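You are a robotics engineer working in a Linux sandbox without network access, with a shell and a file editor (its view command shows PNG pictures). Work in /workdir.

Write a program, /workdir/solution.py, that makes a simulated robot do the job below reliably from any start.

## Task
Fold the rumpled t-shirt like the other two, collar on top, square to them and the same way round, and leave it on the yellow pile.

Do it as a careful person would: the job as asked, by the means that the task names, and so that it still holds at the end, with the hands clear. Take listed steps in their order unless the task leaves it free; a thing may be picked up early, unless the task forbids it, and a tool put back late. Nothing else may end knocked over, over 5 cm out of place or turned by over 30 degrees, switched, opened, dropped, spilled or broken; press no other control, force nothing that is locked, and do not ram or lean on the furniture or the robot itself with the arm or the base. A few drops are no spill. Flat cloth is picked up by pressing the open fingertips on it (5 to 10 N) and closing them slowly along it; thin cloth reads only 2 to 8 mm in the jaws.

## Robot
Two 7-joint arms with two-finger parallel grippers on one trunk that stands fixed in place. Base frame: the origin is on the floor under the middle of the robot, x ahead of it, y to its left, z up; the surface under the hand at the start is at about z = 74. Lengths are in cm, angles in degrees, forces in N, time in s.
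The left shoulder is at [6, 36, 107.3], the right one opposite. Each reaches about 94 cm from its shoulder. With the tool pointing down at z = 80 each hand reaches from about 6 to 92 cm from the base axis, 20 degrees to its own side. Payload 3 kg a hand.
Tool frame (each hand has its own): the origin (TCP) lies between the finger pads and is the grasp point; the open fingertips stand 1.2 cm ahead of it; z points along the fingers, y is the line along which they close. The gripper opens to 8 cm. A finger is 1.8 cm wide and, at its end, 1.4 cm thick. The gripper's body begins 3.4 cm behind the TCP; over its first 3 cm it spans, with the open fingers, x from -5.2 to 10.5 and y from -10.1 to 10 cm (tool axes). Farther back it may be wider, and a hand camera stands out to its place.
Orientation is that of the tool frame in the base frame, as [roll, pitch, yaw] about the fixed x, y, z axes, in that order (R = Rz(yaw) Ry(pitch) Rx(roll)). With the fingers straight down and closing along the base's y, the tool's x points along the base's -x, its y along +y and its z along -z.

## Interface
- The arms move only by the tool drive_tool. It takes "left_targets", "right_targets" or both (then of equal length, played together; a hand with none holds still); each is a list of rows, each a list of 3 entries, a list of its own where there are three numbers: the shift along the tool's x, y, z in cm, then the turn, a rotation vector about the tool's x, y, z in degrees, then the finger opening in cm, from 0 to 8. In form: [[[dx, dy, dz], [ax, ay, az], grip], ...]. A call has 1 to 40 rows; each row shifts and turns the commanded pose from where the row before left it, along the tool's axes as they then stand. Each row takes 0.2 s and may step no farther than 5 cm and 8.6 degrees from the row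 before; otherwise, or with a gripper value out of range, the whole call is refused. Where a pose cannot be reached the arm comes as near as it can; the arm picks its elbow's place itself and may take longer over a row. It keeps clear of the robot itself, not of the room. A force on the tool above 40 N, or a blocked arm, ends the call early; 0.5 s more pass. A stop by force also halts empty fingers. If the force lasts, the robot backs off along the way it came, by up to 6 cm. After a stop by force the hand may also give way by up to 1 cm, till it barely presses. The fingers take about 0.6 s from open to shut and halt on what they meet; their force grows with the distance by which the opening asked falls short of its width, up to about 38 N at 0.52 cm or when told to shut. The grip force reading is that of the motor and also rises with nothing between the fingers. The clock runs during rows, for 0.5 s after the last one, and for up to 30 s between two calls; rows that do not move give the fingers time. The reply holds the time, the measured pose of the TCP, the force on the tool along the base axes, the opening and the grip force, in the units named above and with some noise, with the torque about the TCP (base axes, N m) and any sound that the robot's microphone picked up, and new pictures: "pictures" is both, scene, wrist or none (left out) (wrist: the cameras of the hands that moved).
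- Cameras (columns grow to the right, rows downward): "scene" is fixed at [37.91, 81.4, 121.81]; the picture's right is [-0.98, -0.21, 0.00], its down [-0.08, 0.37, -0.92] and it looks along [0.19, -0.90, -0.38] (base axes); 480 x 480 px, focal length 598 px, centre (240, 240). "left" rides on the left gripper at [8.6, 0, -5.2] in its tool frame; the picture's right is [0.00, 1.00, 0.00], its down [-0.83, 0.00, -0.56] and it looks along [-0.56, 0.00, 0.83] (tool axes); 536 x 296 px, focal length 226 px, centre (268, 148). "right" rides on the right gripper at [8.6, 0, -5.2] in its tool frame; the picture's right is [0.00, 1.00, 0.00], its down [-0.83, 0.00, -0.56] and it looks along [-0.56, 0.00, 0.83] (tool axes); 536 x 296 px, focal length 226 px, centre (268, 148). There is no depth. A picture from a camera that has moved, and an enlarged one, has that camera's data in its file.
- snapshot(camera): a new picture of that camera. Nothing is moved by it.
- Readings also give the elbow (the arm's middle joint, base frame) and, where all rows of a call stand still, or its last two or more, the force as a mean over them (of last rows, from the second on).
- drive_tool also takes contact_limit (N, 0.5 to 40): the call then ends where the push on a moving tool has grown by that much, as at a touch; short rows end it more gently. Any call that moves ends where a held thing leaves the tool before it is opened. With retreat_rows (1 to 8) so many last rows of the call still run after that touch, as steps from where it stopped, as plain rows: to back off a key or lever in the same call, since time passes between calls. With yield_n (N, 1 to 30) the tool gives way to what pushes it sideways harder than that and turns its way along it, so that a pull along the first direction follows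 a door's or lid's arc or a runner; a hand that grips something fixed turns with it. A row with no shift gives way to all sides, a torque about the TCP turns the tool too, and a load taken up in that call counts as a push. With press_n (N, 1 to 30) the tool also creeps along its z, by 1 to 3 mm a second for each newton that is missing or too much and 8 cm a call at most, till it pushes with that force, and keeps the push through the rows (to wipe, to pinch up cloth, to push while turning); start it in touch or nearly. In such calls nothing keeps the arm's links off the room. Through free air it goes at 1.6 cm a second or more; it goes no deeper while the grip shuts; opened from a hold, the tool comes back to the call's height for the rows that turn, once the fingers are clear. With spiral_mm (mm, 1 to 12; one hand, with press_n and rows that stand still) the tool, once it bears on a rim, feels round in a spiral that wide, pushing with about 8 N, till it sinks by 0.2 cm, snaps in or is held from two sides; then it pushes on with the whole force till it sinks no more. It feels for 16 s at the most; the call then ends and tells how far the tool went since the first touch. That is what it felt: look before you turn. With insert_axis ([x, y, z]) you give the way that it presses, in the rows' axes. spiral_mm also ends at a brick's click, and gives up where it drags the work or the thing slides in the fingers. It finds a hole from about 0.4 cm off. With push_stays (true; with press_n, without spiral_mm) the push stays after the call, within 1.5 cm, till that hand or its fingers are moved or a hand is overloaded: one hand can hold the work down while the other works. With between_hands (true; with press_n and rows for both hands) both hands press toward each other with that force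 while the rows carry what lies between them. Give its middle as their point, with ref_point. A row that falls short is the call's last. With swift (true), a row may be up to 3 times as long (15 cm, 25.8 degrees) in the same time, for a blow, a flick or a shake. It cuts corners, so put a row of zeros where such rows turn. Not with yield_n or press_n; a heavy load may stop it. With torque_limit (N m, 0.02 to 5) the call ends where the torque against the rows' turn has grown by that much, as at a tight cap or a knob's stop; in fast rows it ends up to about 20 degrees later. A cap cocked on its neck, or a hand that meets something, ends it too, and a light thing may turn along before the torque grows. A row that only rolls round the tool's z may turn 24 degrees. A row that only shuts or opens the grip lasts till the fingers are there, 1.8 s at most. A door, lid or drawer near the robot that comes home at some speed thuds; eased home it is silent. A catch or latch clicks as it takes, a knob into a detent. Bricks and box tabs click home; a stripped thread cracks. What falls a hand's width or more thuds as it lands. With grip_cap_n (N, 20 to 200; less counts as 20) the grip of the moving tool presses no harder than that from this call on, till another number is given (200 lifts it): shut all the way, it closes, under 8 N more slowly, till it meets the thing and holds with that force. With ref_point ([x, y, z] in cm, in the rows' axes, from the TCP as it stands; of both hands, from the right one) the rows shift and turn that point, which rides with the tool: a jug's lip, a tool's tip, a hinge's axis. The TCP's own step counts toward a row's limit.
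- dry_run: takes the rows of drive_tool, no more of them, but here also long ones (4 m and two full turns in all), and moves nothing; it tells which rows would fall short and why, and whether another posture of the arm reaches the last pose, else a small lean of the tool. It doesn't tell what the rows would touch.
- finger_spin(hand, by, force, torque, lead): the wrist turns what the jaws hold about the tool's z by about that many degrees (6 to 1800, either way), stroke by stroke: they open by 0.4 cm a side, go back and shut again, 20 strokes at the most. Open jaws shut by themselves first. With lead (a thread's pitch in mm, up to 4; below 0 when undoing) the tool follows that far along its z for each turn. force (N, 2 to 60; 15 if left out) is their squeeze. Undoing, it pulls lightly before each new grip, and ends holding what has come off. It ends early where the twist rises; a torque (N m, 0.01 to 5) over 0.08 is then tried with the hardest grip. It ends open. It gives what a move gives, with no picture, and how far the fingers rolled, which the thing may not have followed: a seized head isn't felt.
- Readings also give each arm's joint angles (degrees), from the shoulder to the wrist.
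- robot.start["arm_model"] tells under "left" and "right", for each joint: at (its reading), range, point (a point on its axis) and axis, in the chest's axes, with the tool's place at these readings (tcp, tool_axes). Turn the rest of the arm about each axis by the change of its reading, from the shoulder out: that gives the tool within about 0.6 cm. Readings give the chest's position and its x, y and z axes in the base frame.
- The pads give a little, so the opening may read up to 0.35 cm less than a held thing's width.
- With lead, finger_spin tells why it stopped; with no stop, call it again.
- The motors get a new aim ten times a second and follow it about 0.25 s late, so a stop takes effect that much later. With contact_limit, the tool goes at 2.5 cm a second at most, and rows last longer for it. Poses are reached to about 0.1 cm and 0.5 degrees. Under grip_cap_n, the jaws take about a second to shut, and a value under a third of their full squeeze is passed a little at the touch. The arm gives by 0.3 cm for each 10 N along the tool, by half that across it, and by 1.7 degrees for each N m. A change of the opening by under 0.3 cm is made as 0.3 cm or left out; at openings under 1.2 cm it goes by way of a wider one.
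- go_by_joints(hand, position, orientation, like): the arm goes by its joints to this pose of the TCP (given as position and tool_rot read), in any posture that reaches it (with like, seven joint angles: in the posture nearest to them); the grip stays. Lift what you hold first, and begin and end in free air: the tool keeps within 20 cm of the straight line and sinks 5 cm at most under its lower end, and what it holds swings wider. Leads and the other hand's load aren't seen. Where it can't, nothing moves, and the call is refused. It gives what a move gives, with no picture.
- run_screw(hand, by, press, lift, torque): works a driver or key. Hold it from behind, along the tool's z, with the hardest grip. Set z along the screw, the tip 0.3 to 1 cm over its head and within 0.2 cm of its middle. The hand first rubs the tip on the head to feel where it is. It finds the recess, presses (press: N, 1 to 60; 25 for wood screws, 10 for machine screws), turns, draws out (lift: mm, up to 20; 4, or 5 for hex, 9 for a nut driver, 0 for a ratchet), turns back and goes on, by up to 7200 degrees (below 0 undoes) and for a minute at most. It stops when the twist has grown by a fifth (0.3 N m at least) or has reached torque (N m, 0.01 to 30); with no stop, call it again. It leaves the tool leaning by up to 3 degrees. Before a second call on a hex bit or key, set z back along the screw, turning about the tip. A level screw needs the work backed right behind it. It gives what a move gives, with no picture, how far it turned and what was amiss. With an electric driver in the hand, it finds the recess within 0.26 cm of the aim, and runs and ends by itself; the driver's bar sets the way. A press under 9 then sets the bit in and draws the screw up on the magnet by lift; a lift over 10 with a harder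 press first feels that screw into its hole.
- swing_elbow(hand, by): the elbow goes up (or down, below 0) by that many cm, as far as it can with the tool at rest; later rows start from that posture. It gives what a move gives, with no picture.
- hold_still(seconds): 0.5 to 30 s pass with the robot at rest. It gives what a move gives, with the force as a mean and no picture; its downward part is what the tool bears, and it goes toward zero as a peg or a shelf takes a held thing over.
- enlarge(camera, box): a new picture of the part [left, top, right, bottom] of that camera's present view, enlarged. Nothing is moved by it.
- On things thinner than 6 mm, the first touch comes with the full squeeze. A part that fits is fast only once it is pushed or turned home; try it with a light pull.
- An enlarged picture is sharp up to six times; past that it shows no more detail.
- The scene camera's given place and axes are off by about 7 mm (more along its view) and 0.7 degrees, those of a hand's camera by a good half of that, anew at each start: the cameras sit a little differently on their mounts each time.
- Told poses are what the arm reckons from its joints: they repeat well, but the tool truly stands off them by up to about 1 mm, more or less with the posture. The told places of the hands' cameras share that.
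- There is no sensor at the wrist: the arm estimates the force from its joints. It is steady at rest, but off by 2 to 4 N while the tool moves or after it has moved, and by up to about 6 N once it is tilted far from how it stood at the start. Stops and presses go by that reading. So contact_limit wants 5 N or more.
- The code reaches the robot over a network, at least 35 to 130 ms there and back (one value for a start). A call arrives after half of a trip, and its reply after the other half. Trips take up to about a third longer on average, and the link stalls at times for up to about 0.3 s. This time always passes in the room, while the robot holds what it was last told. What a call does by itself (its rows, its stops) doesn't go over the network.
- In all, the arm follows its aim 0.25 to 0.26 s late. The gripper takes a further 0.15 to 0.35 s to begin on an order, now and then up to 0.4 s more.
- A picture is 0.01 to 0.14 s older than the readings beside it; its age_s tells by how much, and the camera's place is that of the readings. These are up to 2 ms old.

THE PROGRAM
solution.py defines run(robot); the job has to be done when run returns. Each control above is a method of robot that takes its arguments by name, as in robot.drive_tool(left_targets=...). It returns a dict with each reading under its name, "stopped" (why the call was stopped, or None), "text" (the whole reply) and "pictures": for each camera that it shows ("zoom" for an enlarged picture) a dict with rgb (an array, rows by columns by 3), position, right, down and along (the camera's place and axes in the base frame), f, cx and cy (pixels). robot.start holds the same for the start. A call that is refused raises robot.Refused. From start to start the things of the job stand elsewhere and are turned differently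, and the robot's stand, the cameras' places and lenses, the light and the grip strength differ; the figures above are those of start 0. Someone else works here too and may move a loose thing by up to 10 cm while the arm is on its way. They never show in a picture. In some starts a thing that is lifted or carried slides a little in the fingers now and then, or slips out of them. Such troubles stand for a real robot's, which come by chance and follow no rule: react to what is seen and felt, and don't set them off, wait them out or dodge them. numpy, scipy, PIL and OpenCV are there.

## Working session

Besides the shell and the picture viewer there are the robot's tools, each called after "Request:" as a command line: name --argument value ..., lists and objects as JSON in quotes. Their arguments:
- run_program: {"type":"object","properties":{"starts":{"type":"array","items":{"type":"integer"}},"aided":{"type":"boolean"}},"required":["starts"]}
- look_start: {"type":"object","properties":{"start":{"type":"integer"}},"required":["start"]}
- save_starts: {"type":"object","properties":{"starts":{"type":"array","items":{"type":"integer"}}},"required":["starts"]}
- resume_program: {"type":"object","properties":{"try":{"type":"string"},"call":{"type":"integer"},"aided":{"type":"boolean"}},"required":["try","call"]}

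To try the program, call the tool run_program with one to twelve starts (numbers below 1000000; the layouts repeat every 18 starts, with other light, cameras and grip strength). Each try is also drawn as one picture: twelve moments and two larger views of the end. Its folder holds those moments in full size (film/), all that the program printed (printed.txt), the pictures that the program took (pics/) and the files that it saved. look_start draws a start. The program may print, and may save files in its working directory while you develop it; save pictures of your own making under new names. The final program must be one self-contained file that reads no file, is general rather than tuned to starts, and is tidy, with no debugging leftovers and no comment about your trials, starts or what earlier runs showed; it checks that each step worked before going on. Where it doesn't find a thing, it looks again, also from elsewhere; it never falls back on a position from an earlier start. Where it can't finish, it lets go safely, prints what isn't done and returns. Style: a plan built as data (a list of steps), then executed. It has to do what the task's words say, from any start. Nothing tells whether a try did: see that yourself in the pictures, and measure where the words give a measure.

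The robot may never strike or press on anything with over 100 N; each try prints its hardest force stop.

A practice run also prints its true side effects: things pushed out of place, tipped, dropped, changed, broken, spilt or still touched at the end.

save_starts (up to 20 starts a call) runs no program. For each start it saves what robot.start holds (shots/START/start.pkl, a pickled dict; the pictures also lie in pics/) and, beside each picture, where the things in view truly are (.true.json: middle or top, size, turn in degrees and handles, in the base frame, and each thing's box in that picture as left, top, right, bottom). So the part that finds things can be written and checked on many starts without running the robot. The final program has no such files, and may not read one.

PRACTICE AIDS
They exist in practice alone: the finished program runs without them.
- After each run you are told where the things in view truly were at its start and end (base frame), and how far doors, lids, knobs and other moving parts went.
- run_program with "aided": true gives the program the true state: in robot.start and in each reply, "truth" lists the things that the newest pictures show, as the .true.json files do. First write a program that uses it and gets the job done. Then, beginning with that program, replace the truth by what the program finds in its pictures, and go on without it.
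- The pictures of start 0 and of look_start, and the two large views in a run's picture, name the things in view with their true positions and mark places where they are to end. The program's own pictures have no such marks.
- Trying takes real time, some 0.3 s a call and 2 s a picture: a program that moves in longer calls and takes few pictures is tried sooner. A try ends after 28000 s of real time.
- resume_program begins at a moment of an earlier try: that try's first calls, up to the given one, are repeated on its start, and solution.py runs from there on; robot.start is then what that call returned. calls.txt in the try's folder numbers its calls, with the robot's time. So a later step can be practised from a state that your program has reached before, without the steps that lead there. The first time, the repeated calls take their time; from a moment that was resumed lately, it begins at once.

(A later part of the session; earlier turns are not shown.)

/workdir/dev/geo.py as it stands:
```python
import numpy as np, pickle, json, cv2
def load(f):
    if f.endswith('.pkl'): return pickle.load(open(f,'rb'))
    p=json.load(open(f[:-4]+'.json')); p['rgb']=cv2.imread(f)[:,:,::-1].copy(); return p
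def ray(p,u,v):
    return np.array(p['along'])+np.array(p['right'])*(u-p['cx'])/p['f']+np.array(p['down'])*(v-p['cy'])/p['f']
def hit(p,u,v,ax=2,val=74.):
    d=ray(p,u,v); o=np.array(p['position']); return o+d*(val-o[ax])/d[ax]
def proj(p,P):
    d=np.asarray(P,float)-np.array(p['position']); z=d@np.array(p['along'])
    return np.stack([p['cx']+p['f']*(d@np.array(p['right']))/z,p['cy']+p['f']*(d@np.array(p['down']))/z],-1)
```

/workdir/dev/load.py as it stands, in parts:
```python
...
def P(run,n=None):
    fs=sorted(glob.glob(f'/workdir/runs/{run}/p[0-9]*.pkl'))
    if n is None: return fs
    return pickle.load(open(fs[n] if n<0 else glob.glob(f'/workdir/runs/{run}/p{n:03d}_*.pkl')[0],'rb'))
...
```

```bash
cd /workdir && grep -v TRUE runs/036_start111/log.txt | sed -n '/STEP have the pile within/,$p' | cut -c1-220; grep TRUE runs/036_start111/log.txt | tail -9 | cut -c1-200; python3 - <<'E'
exec(open('/workdir/dev/load.py').read())
for f in P('036_start111')[-16:]:
    p=pickle.load(open(f,'rb')); print(f[-16:],[(t['centre'][:2],t['yaw']) for t in p['truth'] or [] if 'tilt' in t])
E
```

```text
STEP have the pile within reach #238 423.20
PILE #242
collar 1.0 [4.4 0. ]
pile [ 57.5 -66.4] 26.57 [22.3 18.5] [4.4 0. ]
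PILE #250
collar 1.0 [4.4 0. ]
pile [ 47.5 -46.8] 29.74 [22.3 18.4] [4.4 0. ]
STEP lay the shirt on the pile #250 450.00
PEEK #252 left
PEEK #253 right
edge shift [array([-2. ,  0.7]), array([-1.4,  0.6])]
   touch #256 t 457.70 l [55.87, -7.19, 76.14] Fz1.1 w4.59 g0.1 r [55.38, -21.85, 76.24] Fz3.1 w4.59 g0.7
   hold #257 t 460.10 l [53.61, -6.96, 77.26] Fz-1.6 w0.75 g21.2 r [53.01, -21.71, 77.39] Fz0.0 w0.69 g18.8
   hold #259 t 464.60 l [52.91, -34.99, 104.67] Fz-1.5 w0.72 g20.0 r [60.34, -47.95, 104.71] Fz-0.3 w0.69 g18.2
PEEK #260 hang 10.64 0.00
   hold #261 t 468.70 l [36.4, -44.57, 81.77] Fz-0.2 w0.72 g20.0 r [43.96, -57.49, 81.72] Fz0.1 w0.69 g18.3
STEP check how it lies #264 478.80
PILE #268
collar 0.9878497 [ 6.4 -1.2]
PILE #271
collar 0.8934242 [ 6.2 -1.5]
SHOW #271 end faults [-1.9 -1.1 -2.6 -1.2 -0.8 -0.8 -1.8 -1.2] [array([ 6.4, -1.2]), array([ 6.2, -1.5])] [4.4 0. ]
PEEK #272 end
SETBACK #272 Undone('test')
STEP find the shirt and the pile #275 496.40
survey 35.60 -97.50 9.10 [ 57.4 -66.5] 29.74 [22.3 18.4] [ 57.4 -66.5] bench [ 75.6 -15. ]
STEP spread the shirt #293 529.20
   TRUE #268 [[46.8, -43.4, 78.5], [53.1, -47.4, 78.5], [48.1, -43.7, 80.5], [50.8, -42.4, 78.9]] neck [57.9, -42.1, 77.4] open 0.31 top 82.40
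   TRUE #271 [[46.8, -43.4, 78.5], [53.1, -47.4, 78.5], [48.1, -43.7, 80.5], [50.8, -42.4, 78.9]] neck [57.9, -42.1, 77.4] open 0.31 top 82.40
   TRUE #272 [[46.8, -43.4, 78.5], [53.1, -47.4, 78.5], [48.1, -43.7, 80.5], [50.8, -42.4, 78.9]] neck [57.9, -42.1, 77.4] open 0.31 top 82.40
   TRUE #284 [[57.9, -62.6, 78.5], [64.1, -66.7, 78.5], [59.2, -62.9, 80.5], [61.9, -61.7, 78.9]] neck [69.0, -61.5, 77.4] open 0.31 top 82.40
   TRUE #285 [[57.9, -62.6, 78.5], [64.1, -66.7, 78.5], [59.2, -62.9, 80.5], [61.9, -61.7, 78.9]] neck [69.0, -61.5, 77.4] open 0.31 top 82.40
   TRUE #289 [[57.9, -62.6, 78.5], [64.1, -66.7, 78.5], [59.2, -62.9, 80.5], [61.9, -61.7, 78.9]] neck [69.0, -61.5, 77.4] open 0.31 top 82.40
   TRUE #290 [[57.9, -62.6, 78.5], [64.1, -66.7, 78.5], [59.2, -62.9, 80.5], [61.9, -61.7, 78.9]] neck [69.0, -61.5, 77.4] open 0.31 top 82.40
   TRUE #292 [[57.9, -62.6, 78.5], [64.1, -66.7, 78.5], [59.2, -62.9, 80.5], [61.9, -61.7, 78.9]] neck [69.0, -61.5, 77.4] open 0.31 top 82.40
   TRUE #293 [[57.9, -62.6, 78.5], [64.1, -66.7, 78.5], [59.2, -62.9, 80.5], [61.9, -61.7, 78.9]] neck [69.0, -61.5, 77.4] open 0.31 top 82.40
11/p233_left.pkl []
1/p238_right.pkl []
1/p242_right.pkl [([56.9, -66.5], -63.0), ([57.5, -66.0], -66.0)]
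1/p250_right.pkl [([46.7, -46.7], -61.0), ([47.7, -47.0], -62.0)]
11/p252_left.pkl [([46.7, -46.7], -61.0), ([47.7, -47.0], -62.0)]
1/p253_right.pkl [([46.7, -46.7], -61.0), ([47.7, -47.0], -62.0)]
1/p260_scene.pkl [([46.7, -46.7], -61.0), ([47.7, -47.0], -62.0)]
1/p268_right.pkl [([46.7, -46.7], -61.0), ([47.7, -47.0], -62.0)]
1/p271_right.pkl [([46.7, -46.7], -61.0), ([47.7, -47.0], -62.0)]
1/p272_scene.pkl [([46.7, -46.7], -61.0), ([47.7, -47.0], -62.0)]
11/p284_left.pkl []
1/p285_right.pkl []
11/p289_left.pkl []
1/p290_right.pkl []
11/p292_left.pkl []
1/p293_right.pkl []
```

```bash
cd /workdir && cat src/c_job.py
```

```text
# ---------------------------------------------------------------- the job

PILE_TOP = 4.2    # height of the pile
SPLAY = 9         # hands that work close together lean apart by this angle
WIDE_SPLAY = 15   # the same where the arms come close as well
DIAGONAL = 48.4   # a shirt that hangs longer than this is held by a hem corner and a cuff
CORNER = 2.0      # the shirt is held this far from its sides
BULGE = 0.65      # a fold stands out this far beyond its line
HIGH_REACH = 92.0  # from a shoulder to the leaning fingers, at the height of the shoulder
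LOW_REACH = 86.0   # the same just over the pile


class Job:
    def __init__(self, robot):
        self.arms = Arms(robot)
        self.pile = self.pile_size = self.pile_home = None
        self.was_over_pile = False

    # ---- looking

    def table_view(self, view, height, cell=0.2, around=None, radius=16):
        """A picture as a map of the table: grid, colours, cloth, and the cells of the table top that are in view."""
        low, high = vec(self.near - 3, self.right + 1), vec(self.near + 68, self.left + 3)
        if around is not None:
            low, high = np.maximum(low, around - radius), np.minimum(high, around + radius)
        grid = Grid(low, high, cell)
        rgb, seen = view.rectify(grid.xy, TABLE + height)
        seen &= (grid.xy[..., 0] > self.near + 0.5) & (grid.xy[..., 1] < self.left - 0.5)
        return grid, rgb, cloth_mask(rgb, seen), seen

    def shirt_in(self, view, height=0.5, **where):
        """The cloth in a picture that is not the pile."""
        grid, rgb, cloth, seen = self.table_view(view, height, **where)
        pile = self.pile.world(corners(self.pile_size + 2.5))
        shade = [view.origin[:2] + (pile - view.origin[:2]) * (view.origin[2] - TABLE - height) / (view.origin[2] - TABLE - z)
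                 for z in (0, PILE_TOP)]
        seen &= ~grid.fill(cv2.convexHull(np.float32(np.vstack(shade)))[:, 0])
        blobs = grid.blobs(cloth & seen)
        if not blobs:
            raise Undone("the shirt is not in view")
        return Sight(view, grid, rgb, blobs[0], seen)

    def pile_distance(self, points):
        return (np.abs(self.pile.local(points)) - self.pile_size / 2).max(-1)

    def survey(self):
        """Finds the edges of the table, the pile and the shirt, from further places if one of them does not show."""
        if self.pile_is_away():
            self.slide_pile(self.pile_home, 30)
        for x, y in ((42, 25), (38, 42), (47, 14)):
            self.withdraw({h: (vec(x, y * SIDE[h], TABLE + 50), tool(0, -18), OPEN) for h in HANDS})
            views = [self.arms.look(h) for h in HANDS]
            if not self.pile:
                self.near, self.right, self.left = table_edges(views)
            (grid, _, left, seen_left), (_, _, right, seen_right) = (self.table_view(view, 3.0, 0.3) for view in views)
            cloth = np.where(seen_left & ((grid.xy[..., 1] > 0) | ~seen_right), left, right)
            bare = self.tell_pile([grid.xy[blob] for blob in grid.blobs(cloth, 200)], grid.cell)
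            loose = grid.blobs(cloth & (self.pile_distance(grid.xy) > 3), 80) if self.pile else []
            if loose:
                break
        if not self.pile or not (loose or self.was_over_pile):
            raise Setback("the shirt and the pile were not both seen")
        self.middle = grid.xy[loose[0]].mean(0) if loose else self.pile.origin
        edge = self.pile.world(corners(self.pile_size))[:, 1]
        self.away = 1 if min(self.left, 45) - edge.max() > edge.min() - max(self.right, -45) else -1
        self.free = (edge.max(), self.left) if self.away > 0 else (self.right, edge.min())
        if loose and bare:
            self.find_pile()
        self.bench = min((Frame((x, y), 180) for x in np.arange(self.near + 33, self.near + 48) for y in np.arange(*self.free)),
                         key=self.awkwardness)
        log("survey", self.near, self.right, self.left, self.pile.origin, self.pile.angle, self.pile_size, self.middle, "bench", self.bench.origin)  #D

    def tell_pile(self, pieces, cell):
        """Takes a square piece of cloth for the pile, near its former place if it had one; returns whether there is one."""
        for points in pieces:
            frame, size = rectangle(points)
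            known = self.pile and norm(frame.origin - self.pile.origin) < 15 and np.abs(size - self.pile_size).max() < 2.5
            if len(points) * cell ** 2 > 0.87 * np.prod(size) and (known or not self.pile):
                self.pile, self.pile_size = frame, size
                return True
        return False

    def look_at_pile(self, height, beside=0):
        """A close picture of the pile, and the places that it covers at that height."""
        view = self.look_down("right" if self.pile.origin[1] < 0 else "left", self.pile.origin + vec(0, beside), 32)
        grid, _, cloth, _ = self.table_view(view, height, 0.15, self.pile.origin, 28)
        log("PILE #%d" % _N[0])  #D
        pieces = [grid.xy[blob] for blob in grid.blobs(cloth, 150)]
        if not pieces:
            raise Undone("the pile is not where it was")
        return view, min(pieces, key=lambda points: norm(points.mean(0) - self.pile.origin))

    def find_pile(self):
        """Measures the bare pile; the x of its frame points to the collar."""
        for beside in (0, 0, 6, -6):
            view, points = self.look_at_pile(3.0, beside)
            frame, size = rectangle(points)
            moved, self.pile = norm(frame.origin - self.pile.origin), frame
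            for end in (frame, Frame(frame.origin, wrap(frame.angle + 180))):
                collar = find_collar(view, end, 3.2)
                if collar is not None and moved < 4 and np.abs(size - self.pile_size).max() < 2.5:
                    self.pile, self.pile_size, self.collar = end, size, collar
                    log("pile", end.origin, end.angle, size, collar)  #D
                    return
        raise Undone("the collar of the pile was not seen")

    def awkwardness(self, frame):
        """How badly a place of the flat shirt suits the table, the pile and the reach of the arms."""
        rim = frame.world(densely(PATTERN, 4))
        faults = [0.6 * (self.near + 2 - rim[:, 0].min()), rim[:, 1].max() + 2 - self.left, self.right + 2 - rim[:, 1].min(),
                  4 - self.pile_distance(rim).min()]
        faults += [norm(frame.world((u, v * SIDE[h])) - shoulder(h)[:2]) - reach for h in HANDS for u, v, reach in ((2.5, -7, 80.0), (31, 23, 81))]
        return np.sum(np.maximum(faults, 0) ** 2) + 0.1 * norm(frame.origin - vec(74, 0))

    def spot(self, margin):
        """The y nearest to the robot's middle that has this much free table on both sides."""
        low, high = self.free[0] + margin, self.free[1] - margin
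        return float(np.clip(0, low, high)) if low < high else (low + high) / 2

    def aside(self, hand):
        """A way point out of the other hand's way."""
        return vec(61, self.spot(20) + 40 * SIDE[hand], TABLE + 21), tool(), OPEN

    def withdraw(self, goals):
        """Draws the empty hands apart, back and up, and then to {hand: way point}."""
        arms, paths = self.arms, {}
        for hand, goal in goals.items():
            x, y, z = arms.position(hand)
            clear = vec(min(x - 3, 58), y + 10 * SIDE[hand], max(z, TABLE + 22))
            paths[hand] = [(clear, reaching(hand, clear, arms.rotation(hand)), OPEN), goal] if z < TABLE + 30 else [(None,), goal]
        arms.travel(**paths)
        arms.unwind()

    def look_down(self, hand, point, height):
        """Takes a picture from over a point of the table."""
        place = vec(min(point[0] - 8, self.near + 18, 52), point[1], TABLE + height)
        self.withdraw({hand: (place, reaching(hand, place, tool(0, -16)), OPEN), OTHER[hand]: self.aside(OTHER[hand])})
        return self.arms.look(hand)

    def overview(self, thickness=0.5, height=47):
        """Looks at the shirt with the hand on whose side it lies."""
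        sight = self.shirt_in(self.look_down("left" if self.middle[1] > -5 else "right", self.middle, height), thickness)
        self.middle = sight.points.mean(0)
        log("SHOW #%d" % _N[0], self.arms.state["clock"]); save(self, "job%03d" % _N[0])  #D
        return sight

    # ---- holding

    @staticmethod
    def over(grips, opening, heights):
        """Way points for the open fingers at some heights over {hand: (point, yaw)}."""
        paths = {}
        close = len(grips) == 2 and norm(grips["left"][0] - grips["right"][0]) < 20
        for hand, (point, yaw) in grips.items():
            rotation, short = pinching(hand, point, yaw, SPLAY * close)
            if short > 0.8:
                raise Undone("the shirt lies out of reach")
            paths[hand] = [(*fingers_at(point, height, rotation), opening) for height in heights]
        return paths

    def pinch(self, grips, height=1.5):
        """Pinches the cloth at {hand: (point, yaw)}."""
        self.arms.travel(**self.over(grips, JAWS, height + vec(13, 5, 0)))
        self.close_on_cloth({h: vec(0, 0) for h in grips}, JAWS, height)
        self.tighten(*grips)

    def aim(self, hand, point, way, yaw):
        """A grip on an edge, twisted as far as the reach needs it."""
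        twist = min((0, 10, -10, 20, -20, 30, -30), key=lambda twist: max(0, pinching(hand, point + way, yaw + twist)[1]))
        return point, heading(bearing(way) + twist), yaw + twist

    @staticmethod
    def shortfall(grips):
        return max(pinching(hand, point + way, yaw)[1] for hand, (point, way, yaw) in grips.items())

    def pinch_edges(self, grips, bite, opening=4.0, height=1.5, corner=False, dip=False):
        """Pinches up that much cloth at {hand: (point of an edge, way into the cloth, yaw)}; returns where it is held."""
        arms = self.arms
        inset = bite - opening / 2
        arms.travel(**self.over({h: (point + inset * way, yaw) for h, (point, way, yaw) in grips.items()}, opening, height + vec(14, 6, 1)))
        edges = {}
        for hand, (point, way, yaw) in grips.items():
            view = arms.look(hand)
            log("PEEK #%d" % _N[0], hand)  #D
            if corner:
                inward = heading(yaw)
                point = edge_near(view, point + 3 * way - CORNER * inward, inward) - 3 * way + CORNER * inward
            edges[hand] = edge_near(view, point, way)
        log("edge shift", [edges[h] - grips[h][0] for h in grips])  #D
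        arms.go(**self.over({h: (edges[h] + inset * way, yaw) for h, (_, way, yaw) in grips.items()}, opening, [height]))
        self.close_on_cloth({h: grips[h][1] for h in grips}, opening, height, dip)
        return {h: edges[h] + bite * grips[h][1] for h in grips}

    def close_on_cloth(self, ways, opening, height, dip=False):
        """Presses the open fingers on the cloth and shuts them slowly.  The finger that a hand's way points to stays put;
        the other one dips to the table if it is to catch a thick edge."""
        arms = self.arms
        for hand in ways:
            below = arms.position(hand) - vec(0, 0, height + 1.0)
            if not arms.move(speed=2.5, options={"contact_limit": 5}, **{hand: (below,)}):
                raise Setback("the fingers met nothing")
        note(self, "touch")  #D
        widths = np.r_[opening, np.linspace(opening, 1.2, 5)[1:], 0, 0, 0]
        paths = {}
        for hand, way in ways.items():
            position, rotation = arms.position(hand), arms.rotation(hand)
            ends = position + rotation.apply([[0.9, 0, FINGERTIP], [-0.9, 0, FINGERTIP]])
            clear = ends[:, 2].min() - TABLE - 0.14
            spare = (ARM_LENGTH + 0.8 - stretch(hand, position, rotation)) / 21
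            slope = max(0, min((clear - 0.25) / (opening + 1.4), 0.15, spare)) * dip
            rotation = Rotation.from_rotvec(-vec(across(way), 0) * slope) * rotation
            press = position + vec(-way * slope * FINGERTIP, -min(0.2, clear) - slope * opening / 2)
            follow = press + np.outer(opening - np.r_[opening, widths[:-1]], vec(way, slope)) / 2
            sway = rotation.apply([0.06, 0, 0])
            paths[hand] = [(follow[i] + sway * (-1) ** i, rotation, width) for i, width in enumerate(widths)]
            paths[hand].append((follow[-1] + vec(0, 0, 1.5),))
        arms.go(spin=25.0, **paths)
        self.check_hold(*ways)

    def tighten(self, *hands):
        """Shuts again the fingers that came to rest with little force."""
        for least in (10, 5):
            loose = [h for h in hands if self.arms.state[h + "_finger_force"] < least]
            if loose:
                self.arms.go(**{h: [(None, None, self.arms.width(h) + 0.01), (None, None, 0.0)] for h in loose})
                self.check_hold(*hands)

    def check_hold(self, *hands):
        note(self, "hold")  #D
        for hand in hands:
            if not self.arms.holds(hand):
                raise Setback(f"the {hand} hand does not hold the shirt")

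    def trail(self, way, angle):
        """Leans the hands ahead of their fingers, as far as they can, so that a held edge falls that way."""
        arms, turn, poses = self.arms, Rotation.from_rotvec(vec(across(way), 0) * angle, degrees=True), {}
        for hand in HANDS:
            x, y, z = arms.fingertips(hand)
            poses[hand] = fingers_at((x, y), z - TABLE, turn * arms.rotation(hand))
        arms.move(**poses)

    def let_go(self, *hands, opening=4.0, sweep=(0, 0)):
        """Opens the fingers, wipes the pleat that they held over to one side and lifts them."""
        arms = self.arms
        arms.go(**{h: (None, None, opening) for h in hands})
        if sys._getframe(1).f_code.co_name == "fold_in_half": peek(self, "half2", "left")  #D
        places = {h: [arms.position(h) + vec(sweep, rise) for rise in (0, 4.5, 9)] for h in hands}
        arms.move(**{h: [(place, reaching(h, place, arms.rotation(h))) for place in places[h]] for h in hands})

    def put_down(self):
        """Leaves whatever the hands hold on the table and lifts them off it."""
        arms = self.arms
        holders = {h: arms.position(h) for h in HANDS if arms.holds(h)}
        if holders and max(position[2] for position in holders.values()) > TABLE + 12:
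            for hand in set(HANDS) - set(holders):
                arms.move(**{hand: [(arms.position(hand) + vec(0, 5 * SIDE[hand], 5), None, 5.0), self.aside(hand)]})
            self.middle = vec(self.near + 22, self.spot(25))
            shift = self.middle - np.mean(list(holders.values()), 0)[:2]
            arms.move(**{h: [(vec(position[:2] + shift, z),) for z in (np.clip(position[2], TABLE + 15, TABLE + 32), TABLE + 10)]
                         for h, position in holders.items()})
        for hand in HANDS:
            arms.move(**{hand: (arms.position(hand) + vec(0, 0, 0.5),)})
        arms.move(**{h: (None, None, 5.0) for h in HANDS})
        for hand in HANDS:
            if arms.position(hand)[2] < TABLE + 15:
< truncated lines 268-447 >
...and), arms.rotation(hand))
            for angle in np.linspace(105 if hand == raised else 30, 180, 7):
                cos, sin = heading(angle)
                lean = line.axes[0] * (-32 - 14 * cos) * (hand == raised) + heading(yaw) * WIDE_SPLAY * (raised is None)
                paths[hand].append(carrying(hand, line.world((behind * cos - angle / 180, beside)), yaw, height - 0.85 * behind * sin, lean))
        arms.go(speed=16.0, **paths)
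        self.check_hold(*held)

    def fold_side(self, side, line, height, slack):
        """Folds one side over a line.  The hand from across takes the sleeve and raises it out of the other arm's way,
        then that takes the hem corner."""
        arms, sight = self.arms, self.sight
        points = self.shirt.local(sight.points[sight.grid.sample(sight.clearance, sight.points) > 0.3]) * (1, side)
        hem = np.percentile(points[(points[:, 1] > 10) & (points[:, 0] < 8), 0], 1) + 1.8
        sleeve = points[(points[:, 0] > 24) & (self.shirt.world(points * (1, side))[:, 0] > self.near + 2.5)]
        cuff = sleeve[np.argmax(sleeve[:, 1]), 0] - 0.3
        hem, cuff = (self.shirt.world((u, side * points[np.abs(points[:, 0] - u) < 0.3, 1].max())) for u in (hem, cuff))
        near, far = HANDS[::side]
        ahead, way = wrap(self.shirt.angle - 180), line.axes[0]
        log("fold side", side, hem, cuff)  #D
        wait = vec(57, cuff[1] + 35 * SIDE[far], TABLE + 18), tool(-100 * SIDE[far]), 4.0
        arms.travel(**{far: wait})
        grip = self.aim(near, cuff, way, ahead)
        held = self.pinch_edges({near: grip}, 2.5)[near] + slack * way
        behind, beside = line.local(held)
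        arms.go(speed=16.0, **{near: [carrying(near, line.world((behind * share, beside)), ahead, -behind * rise, -way * lean)
                                      for share, rise, lean in ((0.8, 0.35, 10), (0.05, 0.65, 32))]})
        self.pinch_edges({far: self.aim(far, hem, way, ahead - 180 * SIDE[far])}, 2.5)
        self.fold_over({near: held, far: hem + 2.5 * way}, line, 1.5, raised=near)
        self.let_go(far, sweep=3 * way)
        arms.travel(**{far: wait})
        arms.move(**{near: carrying(near, line.world((-behind - 1, beside)), ahead, height)})
        self.let_go(near, sweep=3 * way)

    def fold_first_side(self):
        self.first = 1 if self.shirt.local(self.pile.origin)[1] > 0 else -1
        self.half_width = self.pile_size[1] / 2 + 0.1
        line = Frame(self.shirt.world((0, self.first * (self.half_width - BULGE))), self.shirt.angle - 90 * self.first)
        self.fold_side(self.first, line, 1.9, 1.2)

    def check_first_side(self):
        """Checks that the first fold is straight, and draws the line for the second one parallel to it."""
        self.sight = self.overview()
        u, v = (self.shirt.local(self.sight.points) * (1, self.first)).T
        along = np.arange(3, 34, 3)
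        excess = np.array([v[np.abs(u - a) < 1].max(initial=0) for a in along]) - self.half_width
        slope, start = np.polyfit(along, excess, 1)
        log("first fold", excess, "other side", v[(u > 3) & (u < 20)].min(initial=0))  #D
        if np.abs(excess).max() > 2.2 or np.abs(excess - start - slope * along).max() > 1.2 or v[u < 20].min() > -12:
            raise Undone("the first side is not folded straight")
        offset = BULGE - self.half_width + (start + slope * along[-1]) / 2
        self.line = Frame(self.shirt.world((along[-1], self.first * offset)), self.shirt.angle + self.first * (90 + bearing((1, slope))))

    def fold_second_side(self):
        self.fold_side(-self.first, self.line, 2.5, 0.2)

    def measure(self, thickness, shortest, longest, slack):
        """Checks the size of the folded shirt and that its sides are straight; its frame gets the middle of the far end."""
        sight = self.overview(thickness, 40)
        frame, size = rectangle(sight.points)
        if abs(frame.axes[0][0]) < 0.7:
            frame, size = Frame(frame.origin, wrap(2 * (frame.angle + 90)) / 2), size[::-1]
        points = frame.local(sight.points)
        rows = [points[np.abs(points[:, 0] - u) < 0.5, 1] for u in np.arange(size[0] / 2 - 2, 4 - size[0] / 2, -1.5)]
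        sides = np.array([(row.min(), row.max()) for row in rows])
        right, left = np.median(sides, 0)
        end = np.percentile(points[np.abs(points[:, 1]) < 8, 0], 99.7)
        self.folded, self.width = Frame(frame.world((end, (left + right) / 2)), frame.angle), left - right
        log("measure", frame.angle, size, "width", left - right, "sides", (sides - (right, left)).min(0), (sides - (right, left)).max(0))  #D
        if abs(self.width - self.pile_size[1]) > 2 or np.abs(sides - (right, left)).max() > slack:
            raise Undone("the sides are not folded straight")
        if not min(shortest, self.folded.origin[0] - self.near - 3) < size[0] < longest:
            raise Undone("the folded shirt has not the right length")

    def check_strip(self):
        self.measure(0.6, NECK[0] - 2.5, NECK[0] + 5, 2.5)

    def corner_grips(self, end, width):
        """Grips on the two corners of the far end of the folded shirt."""
        return {h: self.aim(h, end.world((0, SIDE[h] * (width / 2 - 0.3 - CORNER))), -end.axes[0], end.angle - 90 * SIDE[h]) for h in HANDS}

    def fold_in_half(self):
        """Folds the hem over to the collar."""
        grips = self.corner_grips(self.folded, self.width)
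        held = self.pinch_edges(grips, 3.0 + np.clip(self.shortfall(grips), 0, 1.1), 4.4, 2.0, corner=True, dip=True)
        line = Frame(self.folded.world((self.pile_size[0] - NECK[0], 0)), self.folded.angle + 180)
        self.middle = line.world((8, 0))
        self.fold_over(held, line, 2.8)
        self.trail(line.axes[0], PAR["lean"])
        peek(self, "half1", "left")  #D
        self.let_go(*HANDS, sweep=3.5 * line.axes[0])

    def check_packet(self):
        self.measure(1.5, self.pile_size[0] - 2, self.pile_size[0] + 3, 1.6)

    # ---- stacking

    def hanging_place(self, shift=0):
        """Where both hands can hang the shirt over the collar of the pile, were that shifted to its left; or None."""

        def reached(along, beside, reach):
            return all(norm(self.pile.world((along, shift + beside + SIDE[h] * self.width * 0.42)) - shoulder(h)[:2]) < reach for h in HANDS)

        best = vec(self.pile_size[0] / 2 - 0.5, 0)
        places = [best + step for step in itertools.product((0, -0.5), np.arange(-3, 3.1, 0.5))]
        places = [place for place in places if reached(*place, HIGH_REACH) and reached(2 - best[0], 0, LOW_REACH)]
        return min(places, key=lambda place: norm(place - best), default=None)

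    def slide_pile(self, goal, tilt):
        """Pushes the pile toward a point with the open fingers low on one of its sides."""
        arms, pile = self.arms, self.pile
        hand, way = "right" if pile.origin[1] < 0 else "left", pile.axes[1] * np.sign(pile.local(goal)[1])

        def pose(middle, back, height):
            return *fingers_at(middle - way * (self.pile_size[1] / 2 + 0.8 + back), height, tool(bearing(-way), -tilt)), OPEN

        self.withdraw({hand: pose(pile.origin, 4, 18), OTHER[hand]: self.aside(OTHER[hand])})
        arms.go(**{hand: pose(pile.origin, 4, 0.7)})
        arms.move(options={"contact_limit": 15}, **{hand: [pose(pile.origin, 0, 0.7), pose(goal, 0, 0.7)]})
        pile.origin = goal + (arms.position(hand) - pose(goal, 0, 0.7)[0])[:2]
        arms.go(**{hand: [pose(pile.origin, 4, 1.2), pose(pile.origin, 5, 14)]})

    def fetch_pile(self):
        """Slides the pile toward the middle if it lies beyond the reach of one hand."""
        for _ in range(3):
            self.find_pile()
            shifts = [shift for shift in self.away * np.arange(0, 32, 0.5) if self.hanging_place(shift) is not None]
            if 0 in shifts:
                return
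            if shifts:
                self.pile_home = self.pile.origin if self.pile_home is None else self.pile_home
                self.slide_pile(self.pile.world((0, shifts[0] + 0.7 * self.away)), 0)
        raise Setback("the hands cannot lay the shirt the way that the pile lies")

    def pile_is_away(self):
        return self.pile_home is not None and norm(self.pile.origin - self.pile_home) > 3.9

    def return_pile(self):
        """Slides a pile that was fetched back to where it lay; the hand leans so as to clear the shirt on top."""
        if not self.pile_is_away():
            return
        self.slide_pile(self.pile_home, 30)
        frame, size = rectangle(self.look_at_pile(PILE_TOP + 2)[1])
        log("SHOW #%d" % _N[0], "returned", frame.origin - self.pile_home, size - self.pile_size, frame.angle - self.pile.angle)  #D
        if (size - self.pile_size).max() > 3.5:
            raise Undone("the shirt has slipped on the pile")
        self.pile.origin = frame.origin
        if self.pile_is_away():
            raise Setback("the pile is not back in its place")

    def lay_on_pile(self):
        """Lifts the shirt by its fold, which turns it over, and draws it on to the pile from the collar end."""
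        held = self.pinch_edges(self.corner_grips(self.folded, self.width), 3.3, 4.6, 3.0, corner=True, dip=True)
        self.carry_to_pile(held)
        self.check_hold(*HANDS)
        self.trail(-self.pile.axes[0], PAR["lean2"])
        self.let_go(*HANDS, opening=4.6, sweep=-2.5 * self.pile.axes[0])

    def carry_to_pile(self, held):
        arms, pile, half = self.arms, self.pile, self.pile_size[0] / 2
        along, beside = self.hanging_place()
        gap, drop = norm(held["left"] - held["right"]), 2 * half - 1.0

        def hold(hand, frame, along, beside, height):
            """Off the middle line the shirt is held aslant, so that its collar stays on that line."""
            point = frame.world((along, beside + SIDE[hand] * gap / 2))
            return point, frame.angle - 90 * SIDE[hand], height - SIDE[hand] * beside * gap / 2 / drop

        def both(frame, splay, stations):
            return {h: [carrying(h, *hold(h, frame, *station), -SIDE[h] * splay * frame.axes[1]) for station in stations] for h in HANDS}

        start = Frame((held["left"] + held["right"]) / 2, self.folded.angle)
        arms.go(**both(start, WIDE_SPLAY, [(-2, 0, 10), (-4, 0, drop + 8)]))
        self.was_over_pile = True
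        self.swing({h: hold(h, pile, along, beside, PILE_TOP + drop + 4) for h in HANDS}, 24.0, WIDE_SPLAY)
        arms.call("snapshot", camera="scene"); log("PEEK #%d" % _N[0], "hang", along, beside)  #D
        stations = [(along, beside, PILE_TOP + drop + 0.5), (along - 2.5, beside * 0.9, PILE_TOP + drop - 2.5),
                    (6.5 - half, 0, PILE_TOP + 6), (2.6 - half, 0, PILE_TOP + 2.4)]
        for splay in WIDE_SPLAY + vec(0, 8, 16):
            stopped = arms.move(speed=15.0, **both(pile, splay, stations))
            if not stopped:
                return
            x, y, z = np.mean([arms.fingertips(h) for h in HANDS], 0)
            stations = [station for station in stations[:-1] if station[2] < z - TABLE] + stations[-1:]
            stations.insert(0, (*pile.local((x, y)), z - TABLE))
        raise Setback("the hands did not get over the pile: " + stopped)

    def inspect(self):
        """Looks from over both sides whether the shirt lies square on the pile, with its own collar showing."""
        collars, faults = [], []
        for side in (1, -1):
            view, points = self.look_at_pile(PILE_TOP + 2, 8 * side)
            collars.append(find_collar(view, self.pile, PILE_TOP + 2.5))
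            u, v = (self.pile.local(points) * (1, side)).T
            flank = np.array([v[np.abs(u - a) < 0.5].max(initial=0) for a in np.arange(-10, 11)]) - self.pile_size[1] / 2
            gap_across = np.median(flank) + self.pile_size[1] - self.width
            faults += [flank.max() - 2.2, np.ptp(np.percentile(flank, [50, 100])) - 1.3, gap_across - 2.2,
                       -u[v > 0].min() - self.pile_size[0] / 2 - 2.3]
        log("SHOW #%d" % _N[0], "end", "faults", np.array(faults), collars, self.collar)  #D
        self.arms.call("snapshot", camera="scene"); log("PEEK #%d" % _N[0], "end")  #D
        if PAR.pop("reject", 0): PAR["until"] = self.arms.state["clock"] + 30; raise Undone("test")  #D
        if any(collar is None for collar in collars) or collars[0][1] - collars[1][1] > 0.9:
            raise Undone("the collar of the shirt does not show on top")
        if max(faults) > 0 or np.any(np.abs(np.mean(collars, 0) - self.collar) > (1.7, 1.9)):
            raise Undone("the shirt does not lie square on the pile")


# (what is to be done, how, the step to go on from if it does not work out)
PLAN = [
    ("find the shirt and the pile", Job.survey, Job.survey),
    ("spread the shirt", Job.spread, Job.survey),
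    ("lay it flat, face down", Job.lay_flat, Job.lay_flat),
    ("fold one side in", Job.fold_first_side, Job.lay_flat),
    ("check that fold", Job.check_first_side, Job.check_first_side),
    ("fold the other side in", Job.fold_second_side, Job.check_first_side),
    ("check the width", Job.check_strip, Job.check_strip),
    ("fold it in half", Job.fold_in_half, Job.check_strip),
    ("check the size", Job.check_packet, Job.check_packet),
    ("have the pile within reach", Job.fetch_pile, Job.check_packet),
    ("lay the shirt on the pile", Job.lay_on_pile, Job.check_packet),
    ("check how it lies", Job.inspect, Job.inspect),
    ("have the pile in its place", Job.return_pile, Job.return_pile),
]
SETBACKS = 20     # the job is given up after so many setbacks
PATIENCE = 1500   # or at a setback later than this many seconds


def attempt(job, action):
    """Runs a step and returns what went wrong, if anything did."""
    try:
        action(job)
    except Setback as setback:
        return setback
    except (ValueError, IndexError):
        log(traceback.format_exc())  #D
        return Undone("a picture did not show the shape that was looked for")
    return None


def run(robot):
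    job, actions = Job(robot), [action for _, action, _ in PLAN]
    index = setbacks = 0
    while index < len(PLAN):
        name, action, again = PLAN[index]
        log("STEP", name, "#%d" % _N[0], job.arms.state["clock"])  #D
        if job.arms.state["clock"] > PAR["until"] + 130 * (index >= 3): return print("time")  #D
        setback = attempt(job, action)
        if not setback:
            index += 1
            continue
        print(f"Could not {name}: {setback}.")
        log("SETBACK", "#%d" % _N[0], repr(setback))  #D
        attempt(job, Job.put_down)
        setbacks += 1
        if setbacks > SETBACKS or job.arms.state["clock"] > PATIENCE:
            attempt(job, Job.return_pile)
            print(f"Not done: {'; '.join(step[0] for step in PLAN[index:])}.")
            return
        index = 0 if isinstance(setback, Undone) else actions.index(again)
    print("The shirt lies folded on the pile.")
```

```bash
cd /workdir && cat src/a_motion.py
```

```text
"""Fold a rumpled t-shirt and lay it on the pile of folded ones.  Lengths in cm, angles in degrees."""
import itertools

import cv2
import numpy as np
from scipy import ndimage, optimize
from scipy.spatial.transform import Rotation

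HANDS = ("left", "right")
SIDE = {"left": 1, "right": -1}
OTHER = {"left": "right", "right": "left"}
TABLE = 74.0        # height of the table top
FINGERTIP = 1.22    # from the grasp point to the ends of the fingers
OPEN = 8.0
HELD = 0.08         # jaws that read more than this have cloth between them
ARM_LENGTH = 71.0   # shoulder to wrist, with the elbow still a little bent
ARM_FOLDED = 26.0   # the same with the elbow nearly shut


class Setback(Exception):
    """A step did not work out and is to be tried again."""


class Undone(Setback):
    """The shirt does not lie as a step needs it, so earlier steps are to be repeated."""


# ---------------------------------------------------------------- geometry

def vec(*values):
    return np.hstack(values).astype(float)


def norm(v):
    return float(np.linalg.norm(v))


def unit(v):
    return np.asarray(v, float) / max(norm(v), 1e-9)


def heading(angle):
    return vec(np.cos(np.radians(angle)), np.sin(np.radians(angle)))


def bearing(v):
    return float(np.degrees(np.arctan2(v[1], v[0])))


def across(v):
    return vec(-v[1], v[0])


def wrap(angle):
    return (angle + 180) % 360 - 180


class Frame:
    """Plane coordinates: along a direction, and to the left of it."""

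    def __init__(self, origin, angle):
        self.origin, self.angle = vec(origin), angle
        self.axes = np.array([heading(angle), heading(angle + 90)])

    def world(self, points):
        return self.origin + np.asarray(points, float) @ self.axes

    def local(self, points):
        return (np.asarray(points, float) - self.origin) @ self.axes.T


def about_z(angle):
    return Rotation.from_euler("z", angle, degrees=True)


def tool(yaw=0.0, tilt=0.0, roll=0.0):
    """Fingers down, camera looking toward yaw; tilt swings the fingers that way, roll to the left of it."""
    return Rotation.from_euler("ZYX", [yaw, -tilt, roll], degrees=True) * Rotation.from_euler("y", 180, degrees=True)


def shoulder(hand):
    return vec(6, 36 * SIDE[hand], 107.3)


def stretch(hand, position, rotation):
    """Distance from the shoulder to the wrist at a pose of the tool."""
    axis = rotation.apply([0, 0, 1])
    arm = position - 20.7 * axis - shoulder(hand)
    along = arm @ axis
    return float(np.hypot(along, norm(arm - along * axis) - 8.8))


def yaw_of(hand, position, rotation):
    """The yaw of a pose, counted the way round that the wrist can turn."""
    middle = easy_yaw(hand, position)
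    return middle + wrap(bearing(rotation.apply([0, 1, 0])) - 90 - middle)


def easy_yaw(hand, position):
    """The yaw at which the wrist is in the middle of its range."""
    return bearing(position[:2] - shoulder(hand)[:2]) - 45 * SIDE[hand]


def reaching(hand, position, rotation):
    """The rotation, leant away from the shoulder or toward it as far as it takes to reach the position."""
    axis = vec(-across(unit(position[:2] - shoulder(hand)[:2])), 0)
    for lean in np.arange(0, 62, 2) * np.sign(stretch(hand, position, rotation) - ARM_FOLDED):
        leant = Rotation.from_rotvec(axis * lean, degrees=True) * rotation
        if ARM_FOLDED <= stretch(hand, position, leant) <= ARM_LENGTH:
            break
    return leant


def fingers_at(point, height, rotation):
    """The pose that has the ends of the fingers at that height over a point of the table."""
    return vec(point, TABLE + height) - rotation.apply([0, 0, FINGERTIP]), rotation


def carrying(hand, point, yaw, height, lean=(0, 0)):
    """A pose for moving held cloth; the fingers lean so many degrees along x and y, and more if the reach needs it."""
    rotation = Rotation.from_rotvec(-vec(across(lean), 0), degrees=True) * tool(yaw)
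    return fingers_at(point, height, reaching(hand, vec(point, TABLE + max(height, 6) + FINGERTIP), rotation))


def pinching(hand, point, yaw, least=0):
    """The rotation for a pinch, which keeps the ends of both fingers level, and by how much it falls short."""
    away = heading(yaw) @ (point - shoulder(hand)[:2]) > 0
    for tilt in range(least, 25, 3) if away else range(least, -34, -3):
        rotation = tool(yaw, tilt)
        short = stretch(hand, *fingers_at(point, 0, rotation)) - ARM_LENGTH
        if short < 0:
            break
    return rotation, short if abs(wrap(yaw - easy_yaw(hand, point))) < 155 else 99.0


# ---------------------------------------------------------------- arms

class Arms:
    """Moves the hands through way points (position, rotation, opening); None keeps a value."""

    def __init__(self, robot):
        self.robot = robot
        self.state = dict(robot.start)
        self.opening = {h: 0.0 if self.width(h) < 1.5 else min(OPEN, round(self.width(h), 1)) for h in HANDS}

    def position(self, hand):
        return vec(self.state[hand + "_position"])

    def rotation(self, hand):
        return Rotation.from_euler("xyz", self.state[hand + "_tool_rot"], degrees=True)

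    def fingertips(self, hand):
        return self.position(hand) + self.rotation(hand).apply([0, 0, FINGERTIP])

    def width(self, hand):
        return self.state[hand + "_grip_width"]

    def holds(self, hand):
        return HELD < self.width(hand) < 3.0

    def call(self, control, **arguments):
        try:
            reply = getattr(self.robot, control)(**arguments)
        except self.robot.Refused as refusal:
            raise Setback(f"{control} was refused: {refusal}")
        self.state.update(reply)
        return reply

    def move(self, speed=24.0, spin=42.0, options=None, **paths):
        """Plays paths of equally many way points together; returns why the move stopped, if it did."""
        paths = {h: p if isinstance(p, list) else [p] for h, p in paths.items()}
        now = {h: (self.position(h), self.rotation(h), self.opening[h]) for h in paths}
        rows = {h: [] for h in paths}
        for points in zip(*paths.values()):
            goal = {}
            for h, point in zip(paths, points):
                point = tuple(point) + (None,) * (3 - len(point))
                goal[h] = tuple(old if new is None else new for old, new in zip(now[h], point))
            swing = {h: yaw_of(h, *goal[h][:2]) - yaw_of(h, *now[h][:2]) for h in paths}
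            rest = {h: (now[h][1].inv() * about_z(-swing[h]) * goal[h][1]).as_rotvec(degrees=True) for h in paths}
            seconds = max(max(norm(goal[h][0] - now[h][0]) / speed, (abs(swing[h]) + norm(rest[h])) / spin) for h in paths)
            count = max(1, int(np.ceil(seconds / 0.2 - 1e-6)))
            for h in paths:
                frames = [about_z(swing[h] * t) * now[h][1] * Rotation.from_rotvec(rest[h] * t, degrees=True)
                          for t in np.linspace(0, 1, count + 1)]
                for frame, following in zip(frames, frames[1:]):
                    shift = frame.inv().apply(goal[h][0] - now[h][0]) / count
                    turn = (frame.inv() * following).as_rotvec(degrees=True)
                    rows[h].append([shift.tolist(), turn.tolist(), float(goal[h][2])])
            now = goal
        options = dict(options or {})
        if speed > 24.9 or spin > 42.9:
            options["swift"] = True
        for h in paths:
            self.opening[h] = now[h][2]
        for first in range(0, len(next(iter(rows.values()))), 40):
            reply = self.call("drive_tool", **{h + "_targets": rows[h][first:first + 40] for h in rows}, **options)
            if reply["stopped"]:
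                return reply["stopped"]
        if "press_n" not in options and any(norm(self.position(h) - now[h][0]) > 2.0 for h in paths):
            return "out of reach"
        return None

    def go(self, **arguments):
        """A move that has to arrive."""
        stopped = self.move(**arguments)
        if stopped:
            raise Setback("a move did not arrive: " + stopped)

    def travel(self, **paths):
        """A quick move through free air; arms that get in each other's way take turns."""
        stopped = self.move(speed=50.0, spin=100.0, **paths)
        waiting = list(paths) * 2 if stopped and "force" not in stopped else []
        while waiting and stopped:
            hand = waiting.pop(0)
            goal = paths[hand][-1] if isinstance(paths[hand], list) else paths[hand]
            if not self.move(speed=24.0, spin=42.0, **{hand: goal}):
                paths.pop(hand)
                waiting = [h for h in waiting if h != hand]
                stopped = stopped if paths else None
        if stopped:
            raise Setback("a move did not arrive: " + stopped)

    def swivel(self, hand):
        """How far the elbow has wandered sideways; an arm that stretches from there may run into a joint's end."""
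        _, lift, twist = np.radians(self.state[hand + "_joint angles"][:3])
        return abs(32 * np.sin(lift) * np.sin(twist))

    def raise_elbows(self):
        for hand in HANDS:
            if self.swivel(hand) > 5:
                self.call("swing_elbow", hand=hand, by=15)

    def unwind(self):
        """Brings empty hands' arms back to an easy posture."""
        for hand in HANDS:
            if self.swivel(hand) > 3 or abs(self.state[hand + "_joint angles"][2]) > 30:
                like = [SIDE[hand] * bearing((self.position(hand) - shoulder(hand)) * (1, -1, 1)), 0, 0, 110, 0, 80, 20]
                self.call("go_by_joints", hand=hand, position=list(self.state[hand + "_position"]),
                          orientation=list(self.state[hand + "_tool_rot"]), like=like)

    def look(self, hand):
        return View(self.call("snapshot", camera=hand)["pictures"][hand])
```

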